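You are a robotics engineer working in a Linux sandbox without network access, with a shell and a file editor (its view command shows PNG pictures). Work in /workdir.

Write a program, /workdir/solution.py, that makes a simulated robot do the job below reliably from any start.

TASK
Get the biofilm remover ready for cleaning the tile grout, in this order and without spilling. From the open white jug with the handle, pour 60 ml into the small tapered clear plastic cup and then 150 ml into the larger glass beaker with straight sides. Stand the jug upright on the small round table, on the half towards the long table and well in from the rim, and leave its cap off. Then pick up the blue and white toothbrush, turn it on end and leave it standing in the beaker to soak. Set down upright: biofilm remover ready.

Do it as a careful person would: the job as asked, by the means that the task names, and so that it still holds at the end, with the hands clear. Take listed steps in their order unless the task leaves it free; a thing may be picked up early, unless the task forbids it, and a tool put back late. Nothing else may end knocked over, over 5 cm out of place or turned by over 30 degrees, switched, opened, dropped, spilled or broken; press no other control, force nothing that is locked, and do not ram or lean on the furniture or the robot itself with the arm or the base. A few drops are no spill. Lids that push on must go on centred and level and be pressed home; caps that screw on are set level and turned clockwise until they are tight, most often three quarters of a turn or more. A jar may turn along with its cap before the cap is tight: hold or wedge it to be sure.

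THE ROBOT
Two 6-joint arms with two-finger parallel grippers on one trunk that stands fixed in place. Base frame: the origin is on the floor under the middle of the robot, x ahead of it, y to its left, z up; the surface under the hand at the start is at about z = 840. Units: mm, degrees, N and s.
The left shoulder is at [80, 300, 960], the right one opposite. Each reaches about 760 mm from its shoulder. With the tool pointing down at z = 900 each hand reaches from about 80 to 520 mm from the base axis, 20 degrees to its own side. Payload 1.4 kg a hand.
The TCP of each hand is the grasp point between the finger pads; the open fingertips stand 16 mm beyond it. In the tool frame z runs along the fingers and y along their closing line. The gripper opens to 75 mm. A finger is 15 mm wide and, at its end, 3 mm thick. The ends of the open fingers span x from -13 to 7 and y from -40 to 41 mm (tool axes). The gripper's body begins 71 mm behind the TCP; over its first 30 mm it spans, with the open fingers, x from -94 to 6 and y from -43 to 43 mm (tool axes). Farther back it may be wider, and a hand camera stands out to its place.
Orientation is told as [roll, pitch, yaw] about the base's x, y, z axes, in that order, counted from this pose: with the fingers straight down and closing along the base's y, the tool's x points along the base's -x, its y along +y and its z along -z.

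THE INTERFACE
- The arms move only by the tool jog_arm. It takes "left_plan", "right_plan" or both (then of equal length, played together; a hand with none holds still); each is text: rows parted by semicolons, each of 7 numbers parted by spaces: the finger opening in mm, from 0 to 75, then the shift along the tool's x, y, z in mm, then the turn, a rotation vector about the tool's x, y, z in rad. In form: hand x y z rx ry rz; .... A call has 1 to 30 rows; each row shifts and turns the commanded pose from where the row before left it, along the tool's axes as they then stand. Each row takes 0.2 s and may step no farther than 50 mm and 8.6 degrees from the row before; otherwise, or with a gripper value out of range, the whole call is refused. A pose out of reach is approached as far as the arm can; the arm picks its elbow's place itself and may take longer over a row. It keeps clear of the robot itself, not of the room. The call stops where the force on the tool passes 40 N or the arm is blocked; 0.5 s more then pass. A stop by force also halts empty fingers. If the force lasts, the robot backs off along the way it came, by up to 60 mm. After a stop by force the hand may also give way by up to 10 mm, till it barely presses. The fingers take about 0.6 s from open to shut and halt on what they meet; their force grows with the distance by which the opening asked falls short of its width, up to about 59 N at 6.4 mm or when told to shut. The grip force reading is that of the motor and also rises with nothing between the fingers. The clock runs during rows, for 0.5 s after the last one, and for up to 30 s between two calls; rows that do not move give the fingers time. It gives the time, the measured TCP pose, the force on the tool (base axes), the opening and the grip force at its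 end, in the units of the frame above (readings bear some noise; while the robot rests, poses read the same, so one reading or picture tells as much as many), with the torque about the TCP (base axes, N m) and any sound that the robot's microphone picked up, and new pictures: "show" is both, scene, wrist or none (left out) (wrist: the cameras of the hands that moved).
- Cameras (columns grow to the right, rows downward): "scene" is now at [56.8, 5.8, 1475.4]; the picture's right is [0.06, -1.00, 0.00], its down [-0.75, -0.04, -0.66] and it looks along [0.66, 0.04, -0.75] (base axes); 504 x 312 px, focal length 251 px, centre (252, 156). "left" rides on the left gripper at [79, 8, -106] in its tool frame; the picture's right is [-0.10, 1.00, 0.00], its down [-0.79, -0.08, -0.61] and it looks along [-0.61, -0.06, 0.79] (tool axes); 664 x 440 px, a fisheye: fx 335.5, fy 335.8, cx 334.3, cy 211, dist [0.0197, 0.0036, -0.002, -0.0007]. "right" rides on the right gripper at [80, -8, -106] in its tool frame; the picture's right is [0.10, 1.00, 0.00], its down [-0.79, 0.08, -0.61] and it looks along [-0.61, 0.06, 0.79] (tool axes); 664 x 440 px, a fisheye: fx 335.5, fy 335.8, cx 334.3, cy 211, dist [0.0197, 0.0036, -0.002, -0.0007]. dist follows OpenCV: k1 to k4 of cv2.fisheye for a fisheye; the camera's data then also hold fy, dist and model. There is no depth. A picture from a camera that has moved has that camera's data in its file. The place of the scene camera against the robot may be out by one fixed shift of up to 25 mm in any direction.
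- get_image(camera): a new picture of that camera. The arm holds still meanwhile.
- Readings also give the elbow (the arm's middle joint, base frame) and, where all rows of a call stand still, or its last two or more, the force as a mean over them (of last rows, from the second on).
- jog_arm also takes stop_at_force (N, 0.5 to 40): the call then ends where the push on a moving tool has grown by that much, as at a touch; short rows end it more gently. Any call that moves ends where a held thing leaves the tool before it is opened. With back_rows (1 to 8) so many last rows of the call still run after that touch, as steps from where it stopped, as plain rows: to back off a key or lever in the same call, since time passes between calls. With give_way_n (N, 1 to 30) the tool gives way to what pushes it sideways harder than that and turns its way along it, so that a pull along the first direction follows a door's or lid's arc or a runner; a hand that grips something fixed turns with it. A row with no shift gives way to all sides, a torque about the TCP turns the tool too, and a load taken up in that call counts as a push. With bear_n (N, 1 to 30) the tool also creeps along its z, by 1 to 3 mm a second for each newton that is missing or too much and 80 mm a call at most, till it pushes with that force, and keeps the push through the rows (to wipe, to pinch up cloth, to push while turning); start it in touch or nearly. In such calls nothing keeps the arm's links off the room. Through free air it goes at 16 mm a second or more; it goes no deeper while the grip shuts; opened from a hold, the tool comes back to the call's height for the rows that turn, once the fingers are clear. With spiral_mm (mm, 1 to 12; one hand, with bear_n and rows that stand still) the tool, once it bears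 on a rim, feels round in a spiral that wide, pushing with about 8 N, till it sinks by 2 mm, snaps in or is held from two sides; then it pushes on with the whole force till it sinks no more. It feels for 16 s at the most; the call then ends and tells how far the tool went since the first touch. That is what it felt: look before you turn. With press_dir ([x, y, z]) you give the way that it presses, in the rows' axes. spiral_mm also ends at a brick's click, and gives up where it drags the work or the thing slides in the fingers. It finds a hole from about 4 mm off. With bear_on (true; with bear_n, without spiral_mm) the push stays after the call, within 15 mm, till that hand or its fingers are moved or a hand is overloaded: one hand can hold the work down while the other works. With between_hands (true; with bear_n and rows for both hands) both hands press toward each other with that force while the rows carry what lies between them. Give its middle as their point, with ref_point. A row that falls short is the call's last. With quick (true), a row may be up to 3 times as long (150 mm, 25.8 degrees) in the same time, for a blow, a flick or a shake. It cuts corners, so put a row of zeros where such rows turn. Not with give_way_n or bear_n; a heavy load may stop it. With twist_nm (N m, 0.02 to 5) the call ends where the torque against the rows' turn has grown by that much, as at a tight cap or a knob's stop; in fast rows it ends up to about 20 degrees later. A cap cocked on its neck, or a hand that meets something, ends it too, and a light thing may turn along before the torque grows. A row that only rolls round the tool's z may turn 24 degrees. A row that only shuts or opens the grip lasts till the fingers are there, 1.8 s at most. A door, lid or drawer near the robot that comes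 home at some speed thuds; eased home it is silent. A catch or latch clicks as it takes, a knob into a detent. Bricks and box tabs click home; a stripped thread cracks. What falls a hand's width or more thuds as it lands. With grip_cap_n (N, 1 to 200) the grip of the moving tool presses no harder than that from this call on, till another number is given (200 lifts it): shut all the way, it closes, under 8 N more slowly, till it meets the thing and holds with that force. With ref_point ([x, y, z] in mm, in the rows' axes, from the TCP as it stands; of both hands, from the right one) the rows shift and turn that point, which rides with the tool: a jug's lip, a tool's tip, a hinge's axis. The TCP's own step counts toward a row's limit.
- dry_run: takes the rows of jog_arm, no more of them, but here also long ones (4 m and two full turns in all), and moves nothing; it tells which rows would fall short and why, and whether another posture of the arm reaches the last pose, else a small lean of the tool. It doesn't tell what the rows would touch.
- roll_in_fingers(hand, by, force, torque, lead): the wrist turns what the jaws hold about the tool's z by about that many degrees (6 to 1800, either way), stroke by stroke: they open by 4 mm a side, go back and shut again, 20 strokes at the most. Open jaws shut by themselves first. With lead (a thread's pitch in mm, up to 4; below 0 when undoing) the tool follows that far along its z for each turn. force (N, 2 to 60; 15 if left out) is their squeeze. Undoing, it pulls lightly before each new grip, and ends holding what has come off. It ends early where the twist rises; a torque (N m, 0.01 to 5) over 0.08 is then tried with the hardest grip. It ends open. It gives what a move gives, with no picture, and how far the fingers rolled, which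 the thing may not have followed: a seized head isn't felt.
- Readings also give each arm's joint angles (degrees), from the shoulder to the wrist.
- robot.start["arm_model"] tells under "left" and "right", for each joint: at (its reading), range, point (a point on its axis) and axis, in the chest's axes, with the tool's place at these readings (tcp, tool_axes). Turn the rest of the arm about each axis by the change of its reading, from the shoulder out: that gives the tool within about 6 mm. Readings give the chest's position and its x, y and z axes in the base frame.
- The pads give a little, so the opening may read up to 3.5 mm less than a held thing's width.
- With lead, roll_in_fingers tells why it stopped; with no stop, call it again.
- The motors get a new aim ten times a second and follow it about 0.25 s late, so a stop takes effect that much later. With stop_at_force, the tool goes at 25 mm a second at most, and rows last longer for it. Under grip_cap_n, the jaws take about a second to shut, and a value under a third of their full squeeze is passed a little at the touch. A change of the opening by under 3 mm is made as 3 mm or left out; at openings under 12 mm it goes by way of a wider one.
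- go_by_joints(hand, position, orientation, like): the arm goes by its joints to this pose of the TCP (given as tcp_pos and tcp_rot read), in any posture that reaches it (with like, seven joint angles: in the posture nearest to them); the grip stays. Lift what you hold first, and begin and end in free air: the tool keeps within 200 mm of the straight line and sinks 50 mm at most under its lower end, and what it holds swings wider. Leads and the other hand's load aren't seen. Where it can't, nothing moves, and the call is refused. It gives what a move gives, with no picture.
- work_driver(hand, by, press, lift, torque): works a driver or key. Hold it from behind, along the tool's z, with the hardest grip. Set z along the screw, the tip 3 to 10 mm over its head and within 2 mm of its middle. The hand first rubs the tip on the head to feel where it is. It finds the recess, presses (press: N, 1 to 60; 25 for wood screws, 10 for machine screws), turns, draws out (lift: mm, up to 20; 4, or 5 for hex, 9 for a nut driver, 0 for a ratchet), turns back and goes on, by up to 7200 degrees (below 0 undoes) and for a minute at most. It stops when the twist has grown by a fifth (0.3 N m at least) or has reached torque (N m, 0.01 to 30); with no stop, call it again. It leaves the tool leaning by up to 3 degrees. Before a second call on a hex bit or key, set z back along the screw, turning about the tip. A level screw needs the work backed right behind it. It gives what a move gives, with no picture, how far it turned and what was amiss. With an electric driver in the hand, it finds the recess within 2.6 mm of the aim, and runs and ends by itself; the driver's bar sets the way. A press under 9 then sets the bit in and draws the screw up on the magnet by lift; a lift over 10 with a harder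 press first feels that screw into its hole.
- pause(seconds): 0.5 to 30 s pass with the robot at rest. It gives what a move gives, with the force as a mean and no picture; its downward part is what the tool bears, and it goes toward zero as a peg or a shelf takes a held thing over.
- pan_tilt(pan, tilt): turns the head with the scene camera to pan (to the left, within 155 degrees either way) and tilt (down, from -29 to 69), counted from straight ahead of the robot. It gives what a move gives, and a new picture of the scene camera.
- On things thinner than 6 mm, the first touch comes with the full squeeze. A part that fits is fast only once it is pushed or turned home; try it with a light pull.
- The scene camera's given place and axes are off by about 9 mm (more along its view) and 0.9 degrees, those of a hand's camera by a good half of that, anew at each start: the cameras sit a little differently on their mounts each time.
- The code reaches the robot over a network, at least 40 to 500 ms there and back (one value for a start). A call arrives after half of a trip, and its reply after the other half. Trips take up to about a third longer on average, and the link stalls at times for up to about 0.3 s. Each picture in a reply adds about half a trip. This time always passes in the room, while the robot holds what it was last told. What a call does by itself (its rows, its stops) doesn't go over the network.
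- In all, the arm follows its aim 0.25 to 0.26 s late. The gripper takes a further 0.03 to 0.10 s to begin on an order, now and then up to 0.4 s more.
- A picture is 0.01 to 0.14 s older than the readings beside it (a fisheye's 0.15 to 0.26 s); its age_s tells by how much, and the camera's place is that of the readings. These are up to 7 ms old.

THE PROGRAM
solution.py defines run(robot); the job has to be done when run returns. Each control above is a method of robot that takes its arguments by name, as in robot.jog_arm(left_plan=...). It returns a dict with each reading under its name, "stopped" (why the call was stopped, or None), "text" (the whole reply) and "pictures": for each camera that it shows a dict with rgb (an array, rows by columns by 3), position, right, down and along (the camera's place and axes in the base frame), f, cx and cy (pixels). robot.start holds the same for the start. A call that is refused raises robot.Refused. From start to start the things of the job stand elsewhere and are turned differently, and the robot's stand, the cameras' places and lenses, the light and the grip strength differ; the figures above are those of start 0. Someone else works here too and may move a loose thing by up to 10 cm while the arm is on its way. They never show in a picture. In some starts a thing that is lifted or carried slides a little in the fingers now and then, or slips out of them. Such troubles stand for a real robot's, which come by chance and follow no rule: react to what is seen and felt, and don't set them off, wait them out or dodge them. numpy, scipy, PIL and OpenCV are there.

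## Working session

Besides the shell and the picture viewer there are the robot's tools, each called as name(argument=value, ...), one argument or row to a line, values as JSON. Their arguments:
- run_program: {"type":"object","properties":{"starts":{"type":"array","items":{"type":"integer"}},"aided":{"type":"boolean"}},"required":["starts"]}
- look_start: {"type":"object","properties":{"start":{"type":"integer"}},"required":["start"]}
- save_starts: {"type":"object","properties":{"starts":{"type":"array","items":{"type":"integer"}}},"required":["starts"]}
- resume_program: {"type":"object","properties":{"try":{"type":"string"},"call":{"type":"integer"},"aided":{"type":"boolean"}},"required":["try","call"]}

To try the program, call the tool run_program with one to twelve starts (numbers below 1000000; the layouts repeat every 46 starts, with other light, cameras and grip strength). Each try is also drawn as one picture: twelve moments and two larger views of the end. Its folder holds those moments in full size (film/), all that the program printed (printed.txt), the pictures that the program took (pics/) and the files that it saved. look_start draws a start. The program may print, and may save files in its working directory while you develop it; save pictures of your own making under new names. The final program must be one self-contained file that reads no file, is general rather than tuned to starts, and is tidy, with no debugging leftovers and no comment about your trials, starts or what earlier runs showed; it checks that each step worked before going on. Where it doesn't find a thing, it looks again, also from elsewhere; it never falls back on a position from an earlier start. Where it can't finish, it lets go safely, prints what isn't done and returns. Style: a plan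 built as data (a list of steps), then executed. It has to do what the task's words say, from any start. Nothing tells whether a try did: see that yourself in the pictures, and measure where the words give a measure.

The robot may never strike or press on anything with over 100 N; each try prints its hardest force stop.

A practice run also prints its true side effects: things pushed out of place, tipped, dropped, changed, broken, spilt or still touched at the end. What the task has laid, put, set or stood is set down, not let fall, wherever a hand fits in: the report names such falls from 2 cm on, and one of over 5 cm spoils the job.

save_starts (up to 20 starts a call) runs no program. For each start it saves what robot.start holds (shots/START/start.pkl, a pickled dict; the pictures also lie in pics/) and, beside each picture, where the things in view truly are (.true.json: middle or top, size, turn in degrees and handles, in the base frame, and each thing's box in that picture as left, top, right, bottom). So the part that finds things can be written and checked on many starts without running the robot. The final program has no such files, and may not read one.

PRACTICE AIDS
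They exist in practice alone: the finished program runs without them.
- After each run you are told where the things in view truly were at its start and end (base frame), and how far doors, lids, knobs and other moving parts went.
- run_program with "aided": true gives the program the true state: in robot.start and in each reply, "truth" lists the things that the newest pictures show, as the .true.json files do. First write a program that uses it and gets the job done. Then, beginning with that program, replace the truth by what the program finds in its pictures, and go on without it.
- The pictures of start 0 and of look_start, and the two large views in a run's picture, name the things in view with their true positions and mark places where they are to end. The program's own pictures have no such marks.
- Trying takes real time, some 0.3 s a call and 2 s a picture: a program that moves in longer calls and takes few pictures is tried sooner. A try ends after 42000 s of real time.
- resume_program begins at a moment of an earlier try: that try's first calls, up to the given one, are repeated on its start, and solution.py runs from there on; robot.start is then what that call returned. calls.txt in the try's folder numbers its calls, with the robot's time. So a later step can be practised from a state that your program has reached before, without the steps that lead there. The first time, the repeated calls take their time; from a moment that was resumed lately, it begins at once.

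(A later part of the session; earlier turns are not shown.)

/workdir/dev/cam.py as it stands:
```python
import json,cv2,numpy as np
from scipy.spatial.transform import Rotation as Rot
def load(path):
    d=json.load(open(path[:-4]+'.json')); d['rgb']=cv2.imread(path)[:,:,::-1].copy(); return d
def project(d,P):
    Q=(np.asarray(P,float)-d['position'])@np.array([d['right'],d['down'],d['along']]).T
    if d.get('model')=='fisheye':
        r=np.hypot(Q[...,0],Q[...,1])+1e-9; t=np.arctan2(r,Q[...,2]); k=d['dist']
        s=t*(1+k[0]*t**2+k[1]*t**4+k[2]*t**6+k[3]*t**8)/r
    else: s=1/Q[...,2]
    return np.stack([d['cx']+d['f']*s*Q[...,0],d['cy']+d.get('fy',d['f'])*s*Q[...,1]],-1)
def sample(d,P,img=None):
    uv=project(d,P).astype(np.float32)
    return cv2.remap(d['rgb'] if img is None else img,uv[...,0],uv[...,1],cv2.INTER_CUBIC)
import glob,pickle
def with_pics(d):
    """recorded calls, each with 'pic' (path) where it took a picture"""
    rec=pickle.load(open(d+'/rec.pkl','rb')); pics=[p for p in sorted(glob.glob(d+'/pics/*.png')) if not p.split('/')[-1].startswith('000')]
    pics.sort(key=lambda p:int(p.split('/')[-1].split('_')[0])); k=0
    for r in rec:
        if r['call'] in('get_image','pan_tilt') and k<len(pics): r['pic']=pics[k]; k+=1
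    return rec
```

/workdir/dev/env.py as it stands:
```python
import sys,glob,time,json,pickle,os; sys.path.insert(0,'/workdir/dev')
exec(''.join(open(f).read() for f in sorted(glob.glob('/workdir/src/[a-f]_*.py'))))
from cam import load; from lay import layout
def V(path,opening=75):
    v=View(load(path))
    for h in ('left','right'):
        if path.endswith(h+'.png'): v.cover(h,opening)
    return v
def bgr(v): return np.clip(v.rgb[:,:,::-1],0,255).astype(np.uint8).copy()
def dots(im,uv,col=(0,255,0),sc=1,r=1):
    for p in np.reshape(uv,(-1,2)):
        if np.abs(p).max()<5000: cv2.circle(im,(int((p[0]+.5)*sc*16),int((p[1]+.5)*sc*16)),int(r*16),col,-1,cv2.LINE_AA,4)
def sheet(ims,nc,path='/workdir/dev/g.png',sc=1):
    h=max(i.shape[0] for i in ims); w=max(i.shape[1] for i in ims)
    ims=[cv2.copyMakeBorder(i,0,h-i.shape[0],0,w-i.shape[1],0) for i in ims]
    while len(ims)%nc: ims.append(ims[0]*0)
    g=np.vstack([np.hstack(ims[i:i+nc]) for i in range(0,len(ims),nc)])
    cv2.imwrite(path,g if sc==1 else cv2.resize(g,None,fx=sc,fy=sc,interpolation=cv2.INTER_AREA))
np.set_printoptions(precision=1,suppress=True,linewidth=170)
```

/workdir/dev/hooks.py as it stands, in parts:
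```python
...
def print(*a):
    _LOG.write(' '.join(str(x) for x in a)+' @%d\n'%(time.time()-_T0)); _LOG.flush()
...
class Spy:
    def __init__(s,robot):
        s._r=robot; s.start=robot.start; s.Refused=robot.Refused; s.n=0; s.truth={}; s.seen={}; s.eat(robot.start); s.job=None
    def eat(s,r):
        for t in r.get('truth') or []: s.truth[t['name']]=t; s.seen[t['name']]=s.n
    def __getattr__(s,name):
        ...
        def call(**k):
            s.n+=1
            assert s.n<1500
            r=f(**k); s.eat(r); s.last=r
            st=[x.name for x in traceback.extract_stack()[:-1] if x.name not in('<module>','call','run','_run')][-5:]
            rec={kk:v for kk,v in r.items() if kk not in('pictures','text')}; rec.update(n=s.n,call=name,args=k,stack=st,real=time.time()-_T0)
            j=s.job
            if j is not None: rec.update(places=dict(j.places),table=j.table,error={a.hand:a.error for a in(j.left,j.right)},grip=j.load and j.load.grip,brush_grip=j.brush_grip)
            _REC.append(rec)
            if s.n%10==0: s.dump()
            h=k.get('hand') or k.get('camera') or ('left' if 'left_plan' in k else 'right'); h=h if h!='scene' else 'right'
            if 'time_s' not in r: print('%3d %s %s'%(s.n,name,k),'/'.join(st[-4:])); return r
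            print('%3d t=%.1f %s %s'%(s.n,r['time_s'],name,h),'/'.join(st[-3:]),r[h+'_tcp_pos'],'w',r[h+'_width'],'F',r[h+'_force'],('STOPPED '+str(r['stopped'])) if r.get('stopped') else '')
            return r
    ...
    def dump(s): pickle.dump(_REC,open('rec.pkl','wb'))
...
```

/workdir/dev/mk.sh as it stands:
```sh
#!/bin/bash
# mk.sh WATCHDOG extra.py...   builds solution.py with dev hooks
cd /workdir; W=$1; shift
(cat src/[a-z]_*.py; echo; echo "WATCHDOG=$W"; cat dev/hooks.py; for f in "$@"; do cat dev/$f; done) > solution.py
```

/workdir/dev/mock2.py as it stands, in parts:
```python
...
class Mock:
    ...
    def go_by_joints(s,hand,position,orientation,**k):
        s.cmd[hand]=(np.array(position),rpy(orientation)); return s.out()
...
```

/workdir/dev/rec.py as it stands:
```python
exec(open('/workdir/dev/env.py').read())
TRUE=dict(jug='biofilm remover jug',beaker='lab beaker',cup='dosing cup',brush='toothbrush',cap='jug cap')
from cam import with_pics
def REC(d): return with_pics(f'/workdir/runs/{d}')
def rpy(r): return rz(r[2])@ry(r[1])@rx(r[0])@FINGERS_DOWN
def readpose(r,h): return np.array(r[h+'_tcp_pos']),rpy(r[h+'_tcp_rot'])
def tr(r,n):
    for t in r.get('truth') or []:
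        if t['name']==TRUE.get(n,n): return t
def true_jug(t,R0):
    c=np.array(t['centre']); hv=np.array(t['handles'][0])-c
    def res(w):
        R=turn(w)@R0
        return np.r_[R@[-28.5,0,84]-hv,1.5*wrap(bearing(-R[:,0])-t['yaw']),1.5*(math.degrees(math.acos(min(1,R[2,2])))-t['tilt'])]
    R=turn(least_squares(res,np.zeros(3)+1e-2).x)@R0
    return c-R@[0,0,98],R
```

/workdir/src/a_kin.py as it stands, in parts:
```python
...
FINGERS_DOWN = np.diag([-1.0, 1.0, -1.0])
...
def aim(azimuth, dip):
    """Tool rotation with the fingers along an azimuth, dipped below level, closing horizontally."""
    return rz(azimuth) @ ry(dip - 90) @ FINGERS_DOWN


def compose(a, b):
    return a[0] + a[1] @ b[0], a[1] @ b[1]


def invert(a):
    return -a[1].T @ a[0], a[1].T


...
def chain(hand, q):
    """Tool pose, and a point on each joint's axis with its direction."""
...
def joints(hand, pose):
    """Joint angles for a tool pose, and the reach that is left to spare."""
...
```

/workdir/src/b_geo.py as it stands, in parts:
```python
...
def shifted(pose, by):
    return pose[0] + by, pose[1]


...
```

```bash
cd /workdir; python3 - <<'E'
p='dev/hooks.py'; s=open(p).read()
s=s.replace("""            r=f(**k); s.eat(r); s.last=r
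""","""            try: r=f(**k)
            except s.Refused as e:
                _REC.append(dict(n=s.n,call=name,args=k,refused=str(e),stack=[])); print('%3d REFUSED'%s.n,name,e,k if name!='jog_arm' else ''); raise
            s.eat(r); s.last=r
""")
s=s.replace("s.eat(robot.start); s.job=None","s.eat(robot.start); s.job=None; pickle.dump(robot.start,open('start.pkl','wb'))")
open(p,'w').write(s)
E
cat > dev/x1.py <<'E'
def exp(s):
    a=s.right
    def go(q,like=False):
        p=chain('right',np.array(q,float))[0]
        k=dict(hand='right',position=p[0].tolist(),orientation=Rotation.from_matrix(p[1]@FINGERS_DOWN).as_euler('xyz',degrees=True).tolist())
        if like: k['like']=[q[0],q[1],0,q[2],q[3],q[4]+90,q[5]]
        try:
            r=s.robot.go_by_joints(**k); print('## ok',q,like,r['right_joint angles'],p[0]); return True
        except s.robot.Refused as e:
            print('## NO',q,like,e,p[0])
            if not like: return go(q,True)
    go([0,10,90,0,0,0])
    go([20.2,28,70.6,-9.3,-10.8,20.2]); go([29.2,55.5,24.4,8.9,13.7,49.2])
    for e in (40,30,26,22,18,14): go([10,50,e,8,13,49])
    go([31.9,30.3,83.2,-40.1,48.8,0.8]); go([28.7,23.5,112.1,-82.1,36.4,-27.3])
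    for w in (-60,-70,-76,-80,-84,-87): go([0,15,112,w,0,0])
    for w in (-60,-70,-76,-80,-84,-87): go([0,15,112,w,36,-27])
    for w in (70,80,84,87): go([0,15,90,-10,w,0])
    for w in (100,110,116): go([0,15,90,-10,0,w])
    go([0,10,90,0,0,0])
    p=(np.array([720,-204,950.]),aim(8,10)); go(list(joints('right',shifted(p,[-100,0,150]))[0].round(1)));go(list(joints('right',p)[0].round(1)))
    p=(np.array([740,-204,950.]),aim(8,10)); go(list(joints('right',p)[0].round(1)))
PLAN=[('x',exp,())]
E
dev/mk.sh 600 x1.py; timeout 100 python3 dev/mock2.py 33
```

```text
33 OK ## ok [np.fl## END @0
```

run_program(
  starts=[33],
  aided=true,
)

```text
start 33: the program ran to its end; ended at 35 s after 36 calls; force stops 1, the hardest at 40 N; side effects: pail bail is still touched; picture: runs/023_start33/film.png
truly, at the start (base frame, mm): biofilm remover jug middle [619.0, -135.0, 938.0], turned -88.0 degrees; dosing cup middle [758.0, -24.0, 874.0], turned -51.0 degrees; lab beaker middle [621.0, 32.0, 887.0], turned 135.0 degrees; round table end top [730.0, -158.0, 840.0], turned 135.0 degrees; toothbrush middle [516.0, -49.0, 848.0], turned -135.0 degrees; jug cap middle [594.0, -297.0, 851.0], turned 135.0 degrees; stirring rod middle [665.0, 396.0, 843.0], turned 143.0 degrees; measuring jug middle [403.0, 615.0, 912.0], turned 155.0 degrees; pail handle middle [756.0, -271.0, 912.0], turned to -0.0 degrees (shut 0.0, open 251.0); meter hood middle [625.0, 639.0, 904.0], turned to -0.0 degrees (shut 0.0, open 105.0); tablet pail middle [823.0, -204.0, 930.0], turned 135.0 degrees
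truly, at the end (base frame, mm): biofilm remover jug middle [620.0, -134.0, 938.0], turned -88.0 degrees; dosing cup middle [758.0, -24.0, 874.0], turned -51.0 degrees; lab beaker middle [621.0, 32.0, 887.0], turned 135.0 degrees; round table end top [730.0, -158.0, 840.0], turned 135.0 degrees; toothbrush middle [516.0, -49.0, 848.0], turned -135.0 degrees; pail handle middle [807.0, -271.0, 912.0], turned to -0.0 degrees (shut 0.0, open 251.0); tablet pail middle [867.0, -197.0, 930.0], turned 141.0 degrees; pail lid middle [867.0, -197.0, 1015.0], turned 141.0 degrees; jug cap middle [594.0, -297.0, 851.0], turned 135.0 degrees; stirring rod middle [665.0, 396.0, 843.0], turned 143.0 degrees; measuring jug middle [403.0, 615.0, 912.0], turned 155.0 degrees; meter hood middle [625.0, 639.0, 904.0], turned to -0.0 degrees (shut 0.0, open 105.0); concrete sample middle [1039.0, 92.0, 852.0], turned 133.0 degrees
truly, parts that move: pail handle turns from 0 (shut) to 251 (open) degrees: -0 at the start, -0 to -0 on the way, -0 at the end; meter hood turns from 0 (shut) to 105 (open) degrees: -0 at the start, -0 to -0 on the way, -0 at the end
```

```bash
cd /workdir; grep '##\|STOP' runs/023_start33/log.txt | cut -c1-250 | sed 's/np.float64//g'
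```

```text
## x @0
## ok [0, 10, 90, 0, 0, 0] False [-0.2, 9.6, 0.0, 90.0, -0.9, 90.0, 0.0] [ 606.5 -300.  1151.5] @2
## ok [20.2, 28, 70.6, -9.3, -10.8, 20.2] False [20.6, 27.4, 0.0, 71.0, -9.0, 79.4, 20.1] [ 635.4  -39.2 1177.4] @4
## NO [29.2, 55.5, 24.4, 8.9, 13.7, 49.2] False it found no way there; nothing moved [ 685.1   41.3 1187.9] @4
## NO [29.2, 55.5, 24.4, 8.9, 13.7, 49.2] True it found no way there; nothing moved [ 685.1   41.3 1187.9] @4
## ok [10, 50, 40, 8, 13, 49] False [9.9, 49.2, 0.0, 41.2, 7.6, 102.5, 48.7] [ 754.5 -182.7 1127.3] @6
## ok [10, 50, 30, 8, 13, 49] False [9.8, 49.4, 0.0, 30.1, 7.5, 102.8, 48.9] [ 747.7 -183.9 1211. ] @8
## ok [10, 50, 26, 8, 13, 49] False [9.9, 49.2, 0.0, 26.1, 8.0, 102.9, 48.9] [ 741.  -185.1 1243.9] @9
## ok [10, 50, 22, 8, 13, 49] False [9.9, 49.8, 0.0, 21.2, 8.4, 102.9, 48.9] [ 732.  -186.6 1276.3] @11
## ok [10, 50, 18, 8, 13, 49] False [9.9, 51.1, 0.0, 16.0, 9.5, 102.9, 48.9] [ 720.8 -188.6 1308. ] @13
## ok [10, 50, 14, 8, 13, 49] False [9.9, 50.4, 0.0, 15.5, 8.2, 103.0, 49.0] [ 707.5 -191.  1338.8] @14
## ok [31.9, 30.3, 83.2, -40.1, 48.8, 0.8] False [31.9, 31.0, 0.0, 81.7, -39.7, 138.8, 1.0] [ 627.4  -93.8 1155.7] @17
## NO [28.7, 23.5, 112.1, -82.1, 36.4, -27.3] False it found no way there; nothing moved [ 571.5 -151.  1154.2] @17
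## NO [28.7, 23.5, 112.1, -82.1, 36.4, -27.3] True it found no way there; nothing moved [ 571.5 -151.  1154.2] @17
## ok [0, 15, 112, -60, 0, 0] False [0.2, 15.5, 0.0, 111.4, -59.2, 90.6, 0.1] [ 618.5 -300.  1168.9] @19
## ok [0, 15, 112, -70, 0, 0] False [-0.1, 15.5, 0.0, 111.7, -69.6, 89.9, 0.1] [ 605.6 -300.  1209.5] @21
## ok [0, 15, 112, -76, 0, 0] False [0.0, 15.5, 0.0, 111.7, -75.5, 90.0, 0.0] [ 594.5 -300.  1232.6] @22
## ok [0, 15, 112, -80, 0, 0] False [0.0, 15.5, 0.0, 111.7, -79.5, 90.0, 0.0] [ 585.8 -300.  1247.2] @24
## ok [0, 15, 112, -84, 0, 0] False [0.0, 15.4, 0.0, 111.7, -83.6, 90.0, 0.0] [ 576.1 -300.  1261.3] @25
## ok [0, 15, 112, -87, 0, 0] False [0.0, 15.4, 0.0, 111.7, -86.5, 90.1, 0.0] [ 568.2 -300.  1271.3] @26
## ok [0, 15, 112, -60, 36, -27] False [0.0, 15.4, 0.0, 111.7, -60.7, 125.6, -26.6] [ 576.6 -413.9 1156.3] @28
## ok [0, 15, 112, -70, 36, -27] False [0.0, 15.3, 0.0, 111.8, -69.3, 125.8, -26.9] [ 566.5 -413.9 1189.8] @30
## ok [0, 15, 112, -76, 36, -27] False [0.0, 15.3, 0.0, 111.8, -75.5, 126.0, -26.9] [ 557.7 -413.9 1208.9] @31
## ok [0, 15, 112, -80, 36, -27] False [0.0, 15.3, 0.0, 111.8, -79.9, 125.9, -27.0] [ 550.7 -413.9 1221.1] @33
## ok [0, 15, 112, -84, 36, -27] False [0.0, 15.3, 0.0, 111.8, -83.4, 125.9, -27.0] [ 543.  -413.9 1232.7] @34
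## ok [0, 15, 112, -87, 36, -27] False [-0.1, 15.3, 0.0, 111.8, -86.3, 125.9, -26.9] [ 536.6 -413.9 1241.1] @35
## ok [0, 15, 90, -10, 70, 0] False [0.0, 15.3, 0.0, 91.0, -11.1, 159.7, -0.5] [ 527.  -456.3 1154.4] @37
## ok [0, 15, 90, -10, 80, 0] False [0.1, 15.3, 0.0, 90.6, -10.3, 169.7, -0.2] [ 499.1 -463.8 1156.8] @39
## ok [0, 15, 90, -10, 84, 0] False [0.0, 15.3, 0.0, 90.3, -8.7, 173.5, 1.2] [ 487.7 -465.4 1157.8] @40
## ok [0, 15, 90, -10, 87, 0] False [-0.1, 15.1, 0.0, 90.5, -11.7, 176.8, -1.1] [ 479.  -466.1 1158.6] @41
## ok [0, 15, 90, -10, 0, 100] False [-0.1, 15.1, 0.0, 90.5, -10.7, 90.2, 99.8] [ 640.5 -256.7 1196.3] @43
## ok [0, 15, 90, -10, 0, 110] False [-0.1, 15.1, 0.0, 90.4, -10.0, 90.1, 109.6] [ 641.2 -258.7 1203.6] @44
## ok [0, 15, 90, -10, 0, 116] False [-0.1, 15.1, 0.0, 90.4, -10.0, 89.9, 115.6] [ 641.5 -260.5 1207.9] @46
## ok [0, 10, 90, 0, 0, 0] False [0.0, 10.8, 0.0, 90.1, -0.7, 90.1, 0.4] [ 606.5 -300.  1151.5] @49
## ok [(10.4), (15.1), (95.4), (-10.5), (2.3), (0.4)] False [10.3, 14.6, 0.0, 94.8, -10.1, 92.2, 0.4] [ 619.9 -203.7 1100.3] @51
 35 t=33.6 go_by_joints right _run_code/exp/go [684.8, -198.1, 1037.2] w 75.0 F [6.0, 0.7, 0.6] STOPPED stopped (right hand): the force on the tool passed its limit at 40 N (the readings are from after the stop); the commanded pose is now the measure
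## ok [(8.4), (46.1), (83.1), (-29.2), (0.4), (0.1)] False [9.6, 31.7, 0.0, 88.7, -22.9, 91.5, 1.2] [ 720.  -203.6  949.7] @53
## ok [(8.0), (50.4), (75.1), (-25.5), (0.0), (0.0)] False [8.1, 49.6, 0.0, 75.6, -28.5, 90.4, 0.2] [ 740.  -204.4  949.8] @56
## END @56
```

View /workdir/runs/022_start0/film.png

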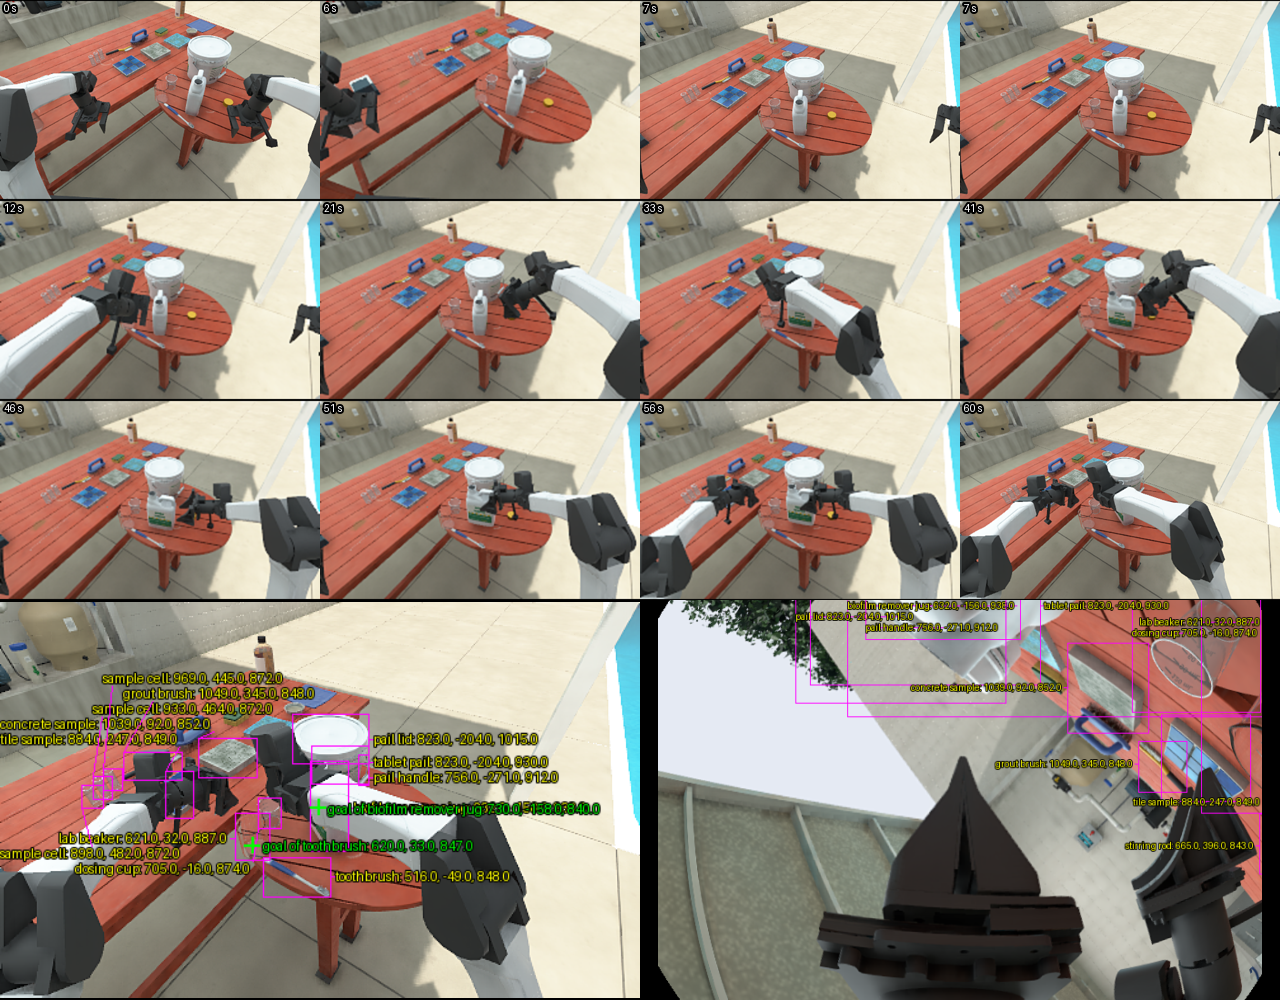

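```bash
cd /workdir; cat runs/022_start0/printed.txt | tail -5; cat > dev/t.py <<'E'
exec(open('/workdir/dev/rec.py').read())
for d in sys.argv[1:]:
  print(d); last=None
  for r in REC(d):
    if 'time_s' in r: last=r
    if r['call']=='go_by_joints':
        c=(np.array(r['args']['position']),rpy(r['args']['orientation'])); 
        j=compose(readpose(r,'right'),invert(r['grip'])) if r.get('grip') else None
        print(r['n'],r['time_s'],'read',r['right_joint angles'],'jug est',j and (j[0],round(math.degrees(math.acos(j[1][2,2])))),r['right_finger_force'],r['right_force'],r['right_moment'],r.get('sound'), tr(r,'jug') and tr(r,'jug')['centre'])
E
python3 dev/t.py 022_start0 022_start5
```

```text
022_start0
35 51.2 read [2.9, 29.1, 0.0, 95.5, -7.3, 33.5, -20.9] jug est (array([ 578.9, -130.6,  872.4]), 3) 58.7 [-1.0, 0.9, -13.2] [-0.15, -0.07, 0.02] None [579.0, -133.0, 973.0]
39 56.4 read [3.0, 28.7, 0.0, 95.3, -7.4, 33.5, -21.4] jug est (array([ 581.8, -130.9,  877. ]), 2) 59.4 [-1.9, 0.3, -10.3] [-0.09, 0.13, 0.03] None [579.0, -133.0, 978.0]
40 57.4 read [11.1, 24.2, 0.0, 99.3, -14.2, 64.3, -22.9] jug est (array([ 631.5, -149.9,  893.7]), 14) 58.6 [11.9, 0.5, -8.3] [-0.04, 0.26, 0.06] None [617.0, -129.0, 990.0]
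41 58.4 read [21.4, 26.9, 0.0, 93.8, -8.3, 97.1, -24.3] jug est (array([ 631.5, -167.8,  894.2]), 27) 59.2 [-12.8, -5.1, -11.0] [0.19, 0.1, 0.0] None [628.0, -122.0, 983.0]
42 59.7 read [29.9, 37.8, 0.0, 66.3, 4.9, 129.1, -23.4] jug est (array([ 647. , -164.8,  975.2]), 35) 44.9 [-2.3, -0.7, -0.6] [0.07, -0.1, -0.02] None [632.0, -156.0, 938.0]
022_start5
25 39.2 read [7.9, 15.5, 0.0, 113.5, -30.8, 67.1, -0.5] jug est (array([ 603.3, -144.6,  923. ]), 6) 0.0 [1.8, 0.5, -5.2] [-0.14, 0.18, -0.07] None [575.0, -159.0, 938.0]
```

```bash
cd /workdir; for s in 12 31; do echo "=== $s"; grep '##\|STOP\|brush' runs/022_start$s/log.txt | grep -v 'travel/\|get_image' | sed 's/array//g; s/jog_arm //; s/follow.play//' | cut -c1-150; done
```

```text
=== 12
## look over the table @0
## pick up the jug @27
## refind jug moved [0. 0. 0.] 0 tilt 0 err [([ 0.8, -2.1, -1.6]), ([ 1.8, -0.3, -0.9])] [-3.1  0.  -3.5] @37
## refind jug moved [0. 0. 0.] 0 tilt 0 err [([ 0.8, -2.1, -1.6]), ([ 1.8, -0.3, -0.9])] [-3.1  0.  -3.5] @44
## grip true-ish [-15.2  -1.2 113.6] [-0.4 -0.8 -0.7] @53
## grip true-ish [-15.3  -1.  116.4] [-0.2 -1.4  0.1] @57
## pour 60 ml into the cup @57
## refind cup moved [0. 0. 0.] 0 tilt 0 err [([ 0.1, -2.1, -0.2]), ([ 1.8, -0.3, -0.9])] [-3.1  0.  -3.5] @69
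## align lip true-goal [-5.9 -2.8 -3.2] true-est [-5.6 -3.9 -3.5] [ 1.2  0.6 -0.6] side 90.0 hd -22 @80
## align lip true-goal [-4.5 -1.8 -1.5] true-est [-5.4 -3.8 -5.3] [ 1.1  1.4 -0.6] side 90 hd -22 @84
## pour 150 ml into the beaker @94
## refind beaker moved [0. 0. 0.] 0 tilt 0 err [([ 2.2, -1.3, -0.3]), ([ 1.8, -0.3, -0.9])] [-3.1  0.  -3.5] @103
## align lip true-goal [ -0.4 -12.8 -26.3] true-est [  0.5 -11.8 -15.8] [ 0.5  2.8 -1.7] side 90.0 hd 7 @111
## align lip true-goal [  0.6 -14.8 -21. ] true-est [  0.9 -14.4 -18.1] [ 0.8  3.8 -1.5] side 90 hd 7 @116
## stand the jug on the small table @126
## grip true-ish [ -9.1  -0.4 135.2] [-0.  -1.4 -1.5] @152
## refind jug moved [-7.1  9.   0. ] 1 tilt 0 err [([ 2.2, -1.3, -0.3]), ([ 0.7, -2.3, -0.7])] [-3.8  0.  -4.5] @179
## pick up the toothbrush @179
## refind brush moved [ 0. -1.  0.] 0 tilt 0 err [([ 2.2, -1.3, -0.3]), ([ 2.1, -1.2, -1.5])] [-1.8  0.1 -1.8] @185
 71 t=83.8 right grasp_brush/settle/play [536.0, -31.5, 901.4] w 38.1 F [-4.3, -0.5, 0.2]  @190
## refind brush moved [0. 0. 0.] 0 tilt 0 err [([ 2.2, -1.3, -0.3]), ([ 2.1, -1.2, -1.5])] [-1.8  0.1 -1.8] @192
 74 t=86.0 right grasp_brush/settle/play [533.6, -32.1, 862.6] w 38.1 F [4.2, 2.0, 0.6]  @195
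 75 t=86.8 right grasp_brush/settle/play [533.6, -32.8, 864.3] w 38.1 F [-11.8, -4.8, -1.9]  @197
 77 t=90.6 right grasp_brush/grip/play [536.8, -29.5, 857.1] w 14.3 F [-4.0, -1.8, 4.2]  @204
 78 t=92.2 right grasp_brush/ [522.5, -38.3, 888.6] w 14.3 F [4.9, 3.5, -1.4]  @208
 81 t=98.0 right lay_brush/ [516.3, -279.4, 857.6] w 14.3 F [-0.4, 0.2, 4.7]  @224
 82 t=99.4 right lay_brush/grip/play [506.4, -278.3, 858.7] w 38.1 F [1.0, 0.3, 5.8]  @227
 83 t=100.8 right lay_brush/ [513.0, -277.5, 901.0] w 38.3 F [0.9, -0.8, -1.6]  @229
## refind brush moved [ 2.9 -3.   0. ] 1 tilt 0 err [([ 2.2, -1.3, -0.3]), ([ 1.4, -1.3, -1.5])] [-1.3  0.1 -2.1] @237
 87 t=109.4 right grasp_brush/settle/play [516.6, -280.7, 901.7] w 39.7 F [-10.7, -2.9, -0.4]  @244
## refind brush moved [0. 0. 0.] 0 tilt 0 err [([ 2.2, -1.3, -0.3]), ([ 1.4, -1.3, -1.5])] [-1.3  0.1 -2.1] @246
 90 t=111.6 right grasp_brush/settle/play [516.2, -280.0, 867.1] w 39.7 F [-0.2, -0.5, 1.0]  @250
 92 t=116.3 right grasp_brush/grip/play [511.1, -281.5, 853.4] w 14.6 F [0.5, 1.5, 6.3]  @261
 93 t=117.9 right grasp_brush/ [511.4, -291.4, 893.3] w 14.6 F [8.1, 0.9, -0.6]  @265
## stand the toothbrush in the beaker @267
## refind beaker moved [0. 0. 0.] 0 tilt 0 err [([-2.4,  5. , -3.9]), ([ 1.4, -1.3, -1.5])] [-1.3  0.1 -2.1] @279
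 98 t=129.6 right soak_brush/ [611.4, 22.3, 1085.7] w 14.3 F [-9.6, -6.0, -3.3]  @297
 99 t=130.4 right soak_brush/settle/play [611.2, 24.8, 1084.1] w 14.3 F [-0.1, -0.7, -0.8]  @299
103 t=133.1 right soak_brush/settle/play [611.8, 25.4, 1013.3] w 14.3 F [0.7, 0.8, 1.1]  @308
107 t=137.2 right soak_brush/grip/play [625.9, 35.0, 960.1] w 50.2 F [-5.3, -3.2, -0.3]  @320
108 t=139.0 right soak_brush/ [562.4, -9.5, 967.7] w 50.2 F [7.2, 5.4, -0.9]  @324
## take the hands clear @325
## END @339
=== 31
## look over the table @0
## pick up the jug @32
## refind jug moved [0. 0. 0.] 0 tilt 0 err [([1.4, 3.2, 1.7]), ([-1.2, -0.6,  0.8])] [-2.8  0.  -3.1] @43
## refind jug moved [0. 0. 0.] 0 tilt 0 err [([1.4, 3.2, 1.7]), ([-1.2, -0.6,  0.8])] [-2.8  0.  -3.1] @49
## refind jug moved [-2.9 -2.7 -1. ] -0 tilt 0 err [([1.4, 3.2, 1.7]), ([-0.3, -0.5,  1.2])] [-1.8  0.  -2. ] @92
## refind jug moved [0. 0. 0.] 0 tilt 0 err [([1.4, 3.2, 1.7]), ([-0.3, -0.5,  1.2])] [-1.8  0.  -2. ] @101
## grip true-ish [-15.5  -0.3 112.4] [-0.1 -0.5 -0.3] @113
## grip true-ish [-14.6  -0.4 113.7] [ 0.2 -0.8 -0.2] @118
## pour 60 ml into the cup @118
## refind cup moved [0. 0. 0.] 0 tilt 0 err [([1.4, 3.2, 1.7]), ([-0.3, -0.5,  1.2])] [-1.8  0.  -2. ] @129
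## align lip true-goal [  0.6   0.9 -11.5] true-est [ 1.1  0.1 -7.8] [-0.3  1.4  0.2] side 90.0 hd 2 @141
## align lip true-goal [  1.9  -0.9 -12.4] true-est [ 1.1  0.2 -8.8] [-0.3  1.4 -0.1] side 90 hd 2 @147
## pour 150 ml into the beaker @163
## refind beaker moved [0. 0. 0.] 0 tilt 0 err [([1.4, 3.2, 1.7]), ([-0.3, -0.5,  1.2])] [-1.8  0.  -2. ] @177
## align lip true-goal [-0.1  0.2 -9.9] true-est [ 1.4 -0.4 -1.5] [ 0.6  1.1 -0.4] side 90.0 hd -17 @192
## align lip true-goal [ 1.  -0.6 -5.4] true-est [ 1.4 -1.  -1.5] [-0.2  0.  -0.8] side 90 hd -17 @199
## stand the jug on the small table @217
## grip true-ish [-15.9   2.3 113. ] [-0.1 -1.9  0.4] @246
## refind jug moved [-5.4 -3.   0. ] -0 tilt 0 err [([1.4, 3.2, 1.7]), ([-0.5, -0.1,  1. ])] [-2.6  0.8 -3.9] @280
## pick up the toothbrush @280
## refind brush moved [0. 0. 0.] 0 tilt 0 err [([1.4, 3.2, 1.7]), ([ 0. , -0.5,  1.2])] [-1.8  0.4 -3.4] @286
 81 t=125.5 right grasp_brush/settle/play [533.9, -31.0, 897.0] w 37.6 F [-8.0, -3.1, -0.9]  @292
## refind brush moved [0. 0. 0.] 0 tilt 0 err [([1.4, 3.2, 1.7]), ([ 0. , -0.5,  1.2])] [-1.8  0.4 -3.4] @293
 84 t=128.5 right grasp_brush/settle/play [535.5, -30.8, 862.1] w 37.6 F [4.8, 3.4, 1.7]  @298
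 85 t=129.5 right grasp_brush/settle/play [534.5, -30.9, 862.1] w 37.6 F [7.1, 4.2, 1.2]  @300
 87 t=133.6 right grasp_brush/grip/play [536.6, -28.5, 857.3] w 14.4 F [-2.2, -0.5, 5.7]  @307
 88 t=135.5 right grasp_brush/ [522.6, -37.6, 888.3] w 14.4 F [-1.0, 0.4, -2.4]  @311
 91 t=141.9 right lay_brush/ [516.3, -279.8, 856.8] w 14.1 F [2.7, -0.1, 5.7]  @329
 92 t=144.0 right lay_brush/grip/play [516.8, -279.7, 857.8] w 38.4 F [-3.1, 0.4, -0.1]  @333
 93 t=145.6 right lay_brush/ [512.1, -279.4, 895.5] w 38.4 F [3.8, 0.1, -0.4]  @336
## refind brush moved [ 0.9 -1.   0. ] 0 tilt 0 err [([1.4, 3.2, 1.7]), ([-0.3, -0.4,  1.4])] [-1.4  0.2 -3.1] @344
## refind brush moved [0. 0. 0.] 0 tilt 0 err [([1.4, 3.2, 1.7]), ([-0.3, -0.4,  1.4])] [-1.4  0.2 -3.1] @354
 99 t=157.2 right grasp_brush/settle/play [514.1, -279.0, 864.5] w 38.0 F [5.9, 1.6, 1.2]  @358
100 t=158.2 right grasp_brush/settle/play [513.2, -278.7, 864.4] w 38.0 F [-9.4, -2.1, -0.7]  @360
102 t=162.5 right grasp_brush/grip/play [514.3, -279.3, 855.9] w 14.4 F [-0.3, 0.8, 5.4]  @369
103 t=164.3 right grasp_brush/ [508.1, -289.8, 891.0] w 14.4 F [-1.0, 0.5, -2.5]  @374
## stand the toothbrush in the beaker @375
## refind beaker moved [0. 0. 0.] 0 tilt 0 err [([ 1.9, -1.8, -0.9]), ([-0.3, -0.4,  1.4])] [-1.4  0.2 -3.1] @389
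108 t=177.5 right soak_brush/ [610.3, 20.7, 1086.6] w 14.4 F [-9.3, -5.6, -3.2]  @408
109 t=178.6 right soak_brush/settle/play [613.1, 23.3, 1082.6] w 14.4 F [-5.4, -2.9, -1.3]  @411
113 t=182.5 right soak_brush/settle/play [613.3, 24.7, 1013.5] w 14.4 F [0.8, 0.0, 2.3]  @422
117 t=188.1 right soak_brush/grip/play [630.5, 38.3, 972.2] w 50.2 F [0.1, 0.6, 1.1]  @438
118 t=190.1 right soak_brush/ [569.3, -18.7, 963.2] w 50.2 F [6.1, 3.6, -1.5]  @441
## take the hands clear @443
## END @459
```

View /workdir/runs/022_start31/film.png

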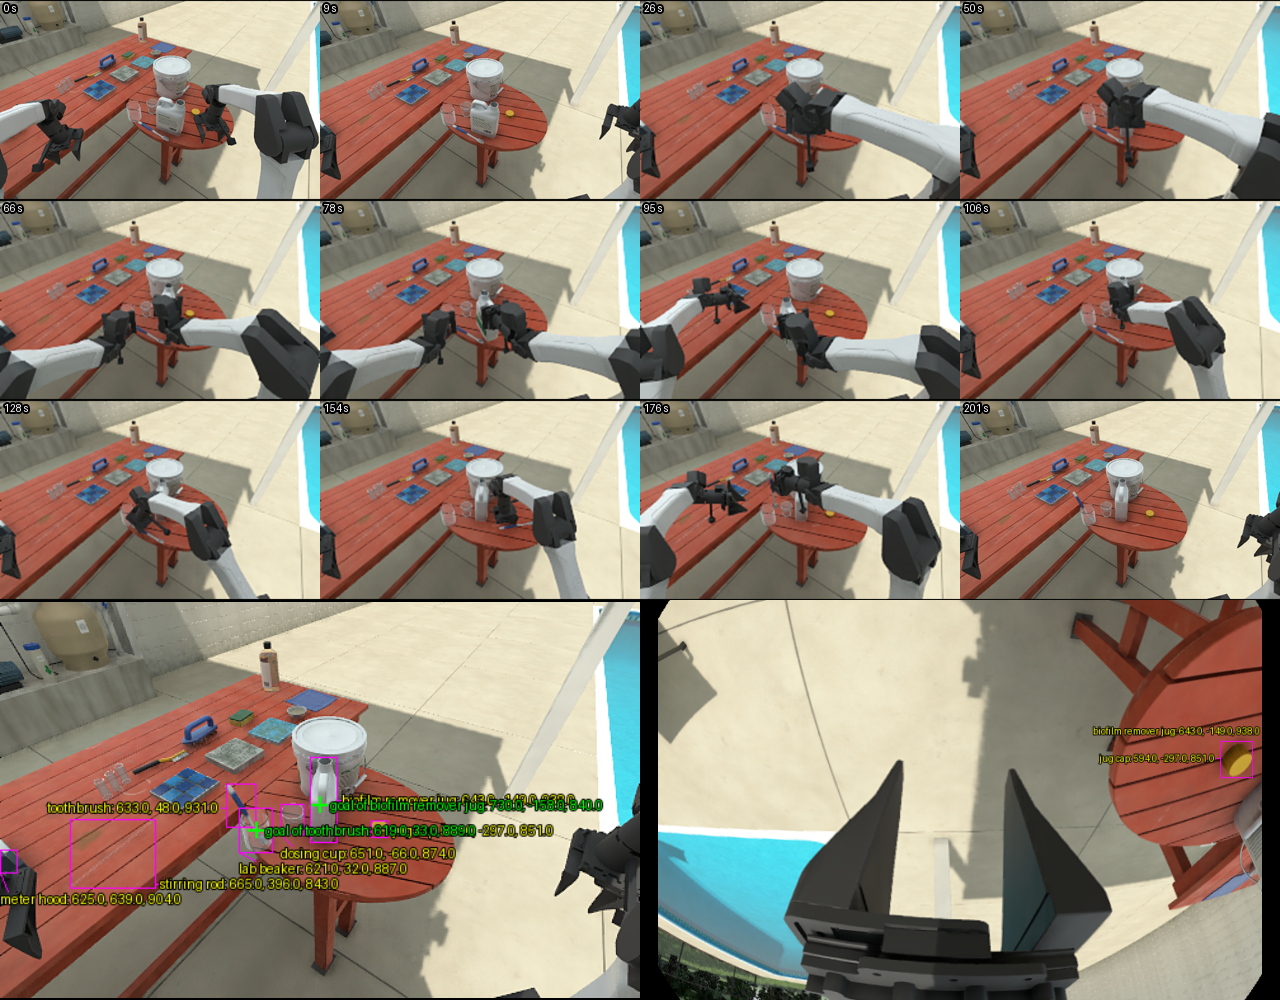

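```bash
cd /workdir; cat > dev/pics.py <<'E'
"""pics.py ncol scale run:filter[:cam] ...  -> dev/g.png"""
exec(open('/workdir/dev/rec.py').read())
nc,sc=int(sys.argv[1]),float(sys.argv[2]); ims=[]
for a in sys.argv[3:]:
    d,f,*c=a.split(':')
    for r in REC(d):
        if 'pic' in r and (f=='' or any(x in r['stack'] or x==str(r['n']) for x in f.split(','))) and (not c or c[0] in r['pic'].split('/')[-1]):
            im=cv2.imread(r['pic']); cv2.putText(im,'%s %d %s %s'%(d[4:],r['n'],r['pic'][-9:-4],'/'.join(r['stack'][-3:])),(3,16),0,0.55,(0,255,255),2); ims.append(im)
sheet(ims,nc,sc=sc); print(len(ims))
E
python3 dev/pics.py 4 0.72 022_start12:survey:left 022_start12:take_jug,pour
```

```text
14
```

View /workdir/dev/g.png

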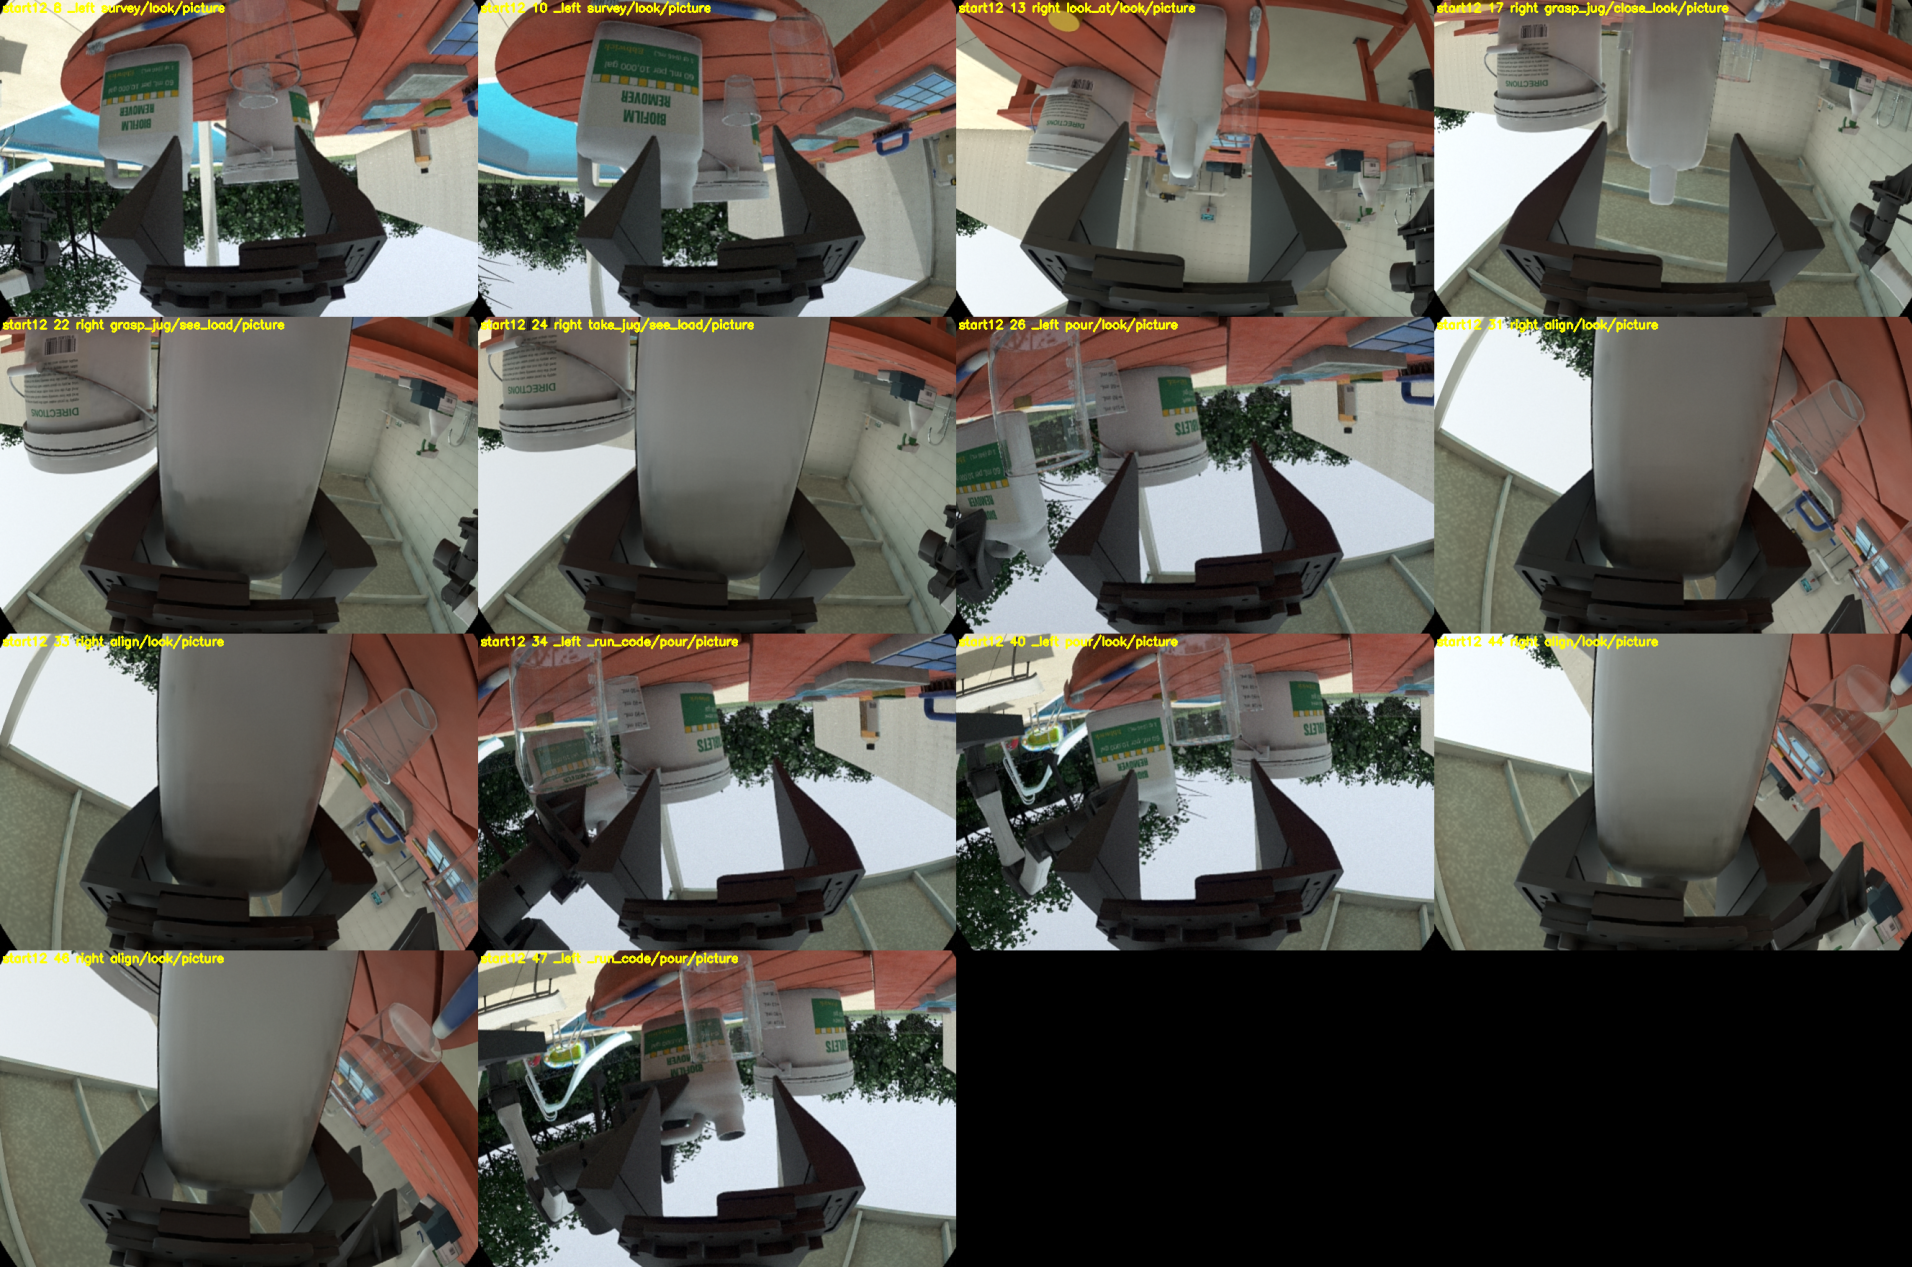

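```bash
cd /workdir; ls -d runs/01[89]* runs/020*; for d in runs/019* runs/020*; do echo $d $(ls $d/pics/*left.png | wc -l) $(ls $d/pics/*right.png | wc -l); done; cat dev/e13.py | cut -c1-220 | head -70
```

```text
runs/018_start19
runs/019_start28
runs/020_start12
runs/020_start19
runs/020_start20
runs/019_start28 3 5
runs/020_start12 2 24
runs/020_start19 2 22
runs/020_start20 2 22
def run(robot):
    b=Bot(robot)
    b.go('right',[330,-320,980],b.cmd['right'][1])
    b.go('left',[300,380,1000],b.cmd['left'][1])
    T=things(b.img('scene'))
    j=T['biofilm remover jug']; c=np.array(j['centre']); c[2]=840; hd=(j['yaw']+360)%360-180
    Y={'cup':np.array(T['dosing cup']['centre'][:2]),'beaker':np.array(T['lab beaker']['centre'][:2])}; Y['pail']=Y['beaker']+[202,-236]
    Rj=rz(hd); p,R=c+Rj@G[0],Rj@G[1]
    b.jgo('right',p-Rj@[100,0,-20],R,grip=75)
    b.go('right',p-Rj@[55,0,0],R)
    b.go('right',p,R,mm=10)
    b.hold('right',6,grip=0,show='wrist')
    L=Loaded(b,'right',G[1].T@(np.array([0,0,55.])-G[0]),N=9.0)
    lgo(L,p+[0,0,60],R); L.bias+=0.7*L.err()
    lgo(L,p+[0,0,120],R); b.img('right')
    k='cup'; V=Y[k]; best=None
    for phi in (-90,-80):
        for psi in range(-40,80,4):
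            h=max(125,need(Y,V,psi,phi,74))
            if all(margin('right',*lip_pose(V,h+dh,psi,phi,th))[1]>8 for th,dh in((62,25),(74,0),(86,0))):
                cam=psi+141; bz=math.degrees(math.atan2(*(Y['beaker']-V)[::-1]))
                cost=h+(phi+90)*.5+max(0,35-abs(cam-bz))*1.0
                if best is None or cost<best[0]: best=(cost,h,psi,phi)
    _,h0,psi,phi=best; print('## plan',best)
    rad=(V-[60,-300])/np.linalg.norm(V-[60,-300]); dirn=rz(psi+phi)[:2,0]; off=np.zeros(3)
    def at(th,back=0,up=0):
        W=V-8*dirn-rad*back; h=max(h0-max(0,th-74)*1.5,need(Y,W,psi,phi,th))+up
        p,R=lip_pose(W,h,psi,phi,th); lgo(L,p+off,R); return np.r_[W,840+h]
    def fix(goal,g=1.0):
        r=b.img('scene'); tj=true_jug(r,b.pose('right')[1]@G[1].T)
        lip=tj[0]+tj[1]@tilt(psi,phi,0)[1]; print('## lip err',np.round(lip-goal,1),'tilt',things(r)['biofilm remover jug']['tilt'])
        off[:]-=g*(lip-goal)
    def look(wait=0.5):
        b.last=robot.pause(seconds=wait); r=b.img('right'); return r['pictures']['right']
    at(0,130,15); at(22,90,20); fix(at(42,45,20),.8); fix(at(58,0,10)); fix(at(62)); look()
    for th in np.arange(65,88,1.5):
        goal=at(th); a=look(); a2=look()
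        u=project(a,np.r_[V,860]).astype(int); m=motion(a['rgb'],a2['rgb'])[max(0,u[1]-60):u[1]+60,max(0,u[0]-60):u[0]+60]
        print('## th',th,'motion',(m>8).sum(),(m>14).sum(),u)
        if (m>8).sum()>150: break
        if th in(68,74): fix(goal,.6)
    fix(goal,0)
    for n in range(4): look(.8)
    at(th-5); look(); look(1.5)
    at(th+1)
    for n in range(5): look(.8)
    at(th-5); look(); look(1.5)
    at(58,0,10); look(); at(42,45,20); look(); at(22,90,20); at(0,130,15); look()
    lgo(L,p+[0,0,120],R); lgo(L,p+[0,0,25],R); lgo(L,p+[0,0,-5],R); gbj(b,'right',p,R); b.hold('right',4,grip=75)
    b.go('right',p-Rj@[100,0,-20],R); b.jgo('right',[330,-320,980],tool_R(0,80))
    b.jgo('left',*cam_pose('left',np.r_[V,840]+rz(140)@[300,0,130],-40,35),show='wrist')
```

```bash
cd /workdir; ls runs/018_start19/pics/*.png | xargs -n1 basename | tr '\n' ' '; echo; ls runs/020_start12/pics/*.png | xargs -n1 basename | tr '\n' ' '; cat > dev/t.py <<'E'
exec(open('/workdir/dev/rec.py').read())
ims=[]
L=sorted(glob.glob('runs/018_start19/pics/*left.png'))
for p in [L[1],L[-1]]+[sorted(glob.glob('runs/020_start%d/pics/*left.png'%s))[-1] for s in(12,19,20)]+[sorted(glob.glob('runs/020_start12/pics/*right.png'))[k] for k in(-3,)]:
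    ims.append(cv2.imread(p)[::-1,::-1].copy())
sheet(ims,3)
E
python3 dev/t.py
```

```text
000_left.png 000_right.png 000_scene.png 003_scene.png 004_left.png 009_right.png 009_scene.png 011_scene.png 013_scene.png 015_scene.png 017_scene.png 019_left.png 021_left.png 022_scene.png 023_right.png 025_left.png 027_left.png 030_left.png 032_left.png 034_left.png 037_left.png 039_left.png 041_left.png 042_scene.png 043_right.png 045_left.png 047_left.png 050_left.png 052_left.png 054_left.png 057_left.png 059_left.png 061_left.png 062_scene.png 063_right.png 065_left.png 067_left.png 070_left.png 072_left.png 074_left.png 077_left.png 079_left.png 081_left.png 082_scene.png 083_right.png 085_left.png 087_left.png 090_left.png 092_left.png 094_left.png 097_left.png 099_left.png 101_left.png 102_scene.png 103_right.png 105_left.png 107_left.png 110_left.png 112_left.png 
000_left.png 000_right.png 000_scene.png 003_scene.png 008_right.png 011_right.png 016_scene.png 018_scene.png 020_scene.png 022_right.png 025_right.png 027_right.png 031_right.png 033_right.png 034_scene.png 036_right.png 038_right.png 040_right.png 043_right.png 046_right.png 048_right.png 052_right.png 054_right.png 056_right.png 059_right.png 061_right.png 064_right.png 067_right.png 070_right.png 073_right.png 078_right.png 088_left.png 
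```

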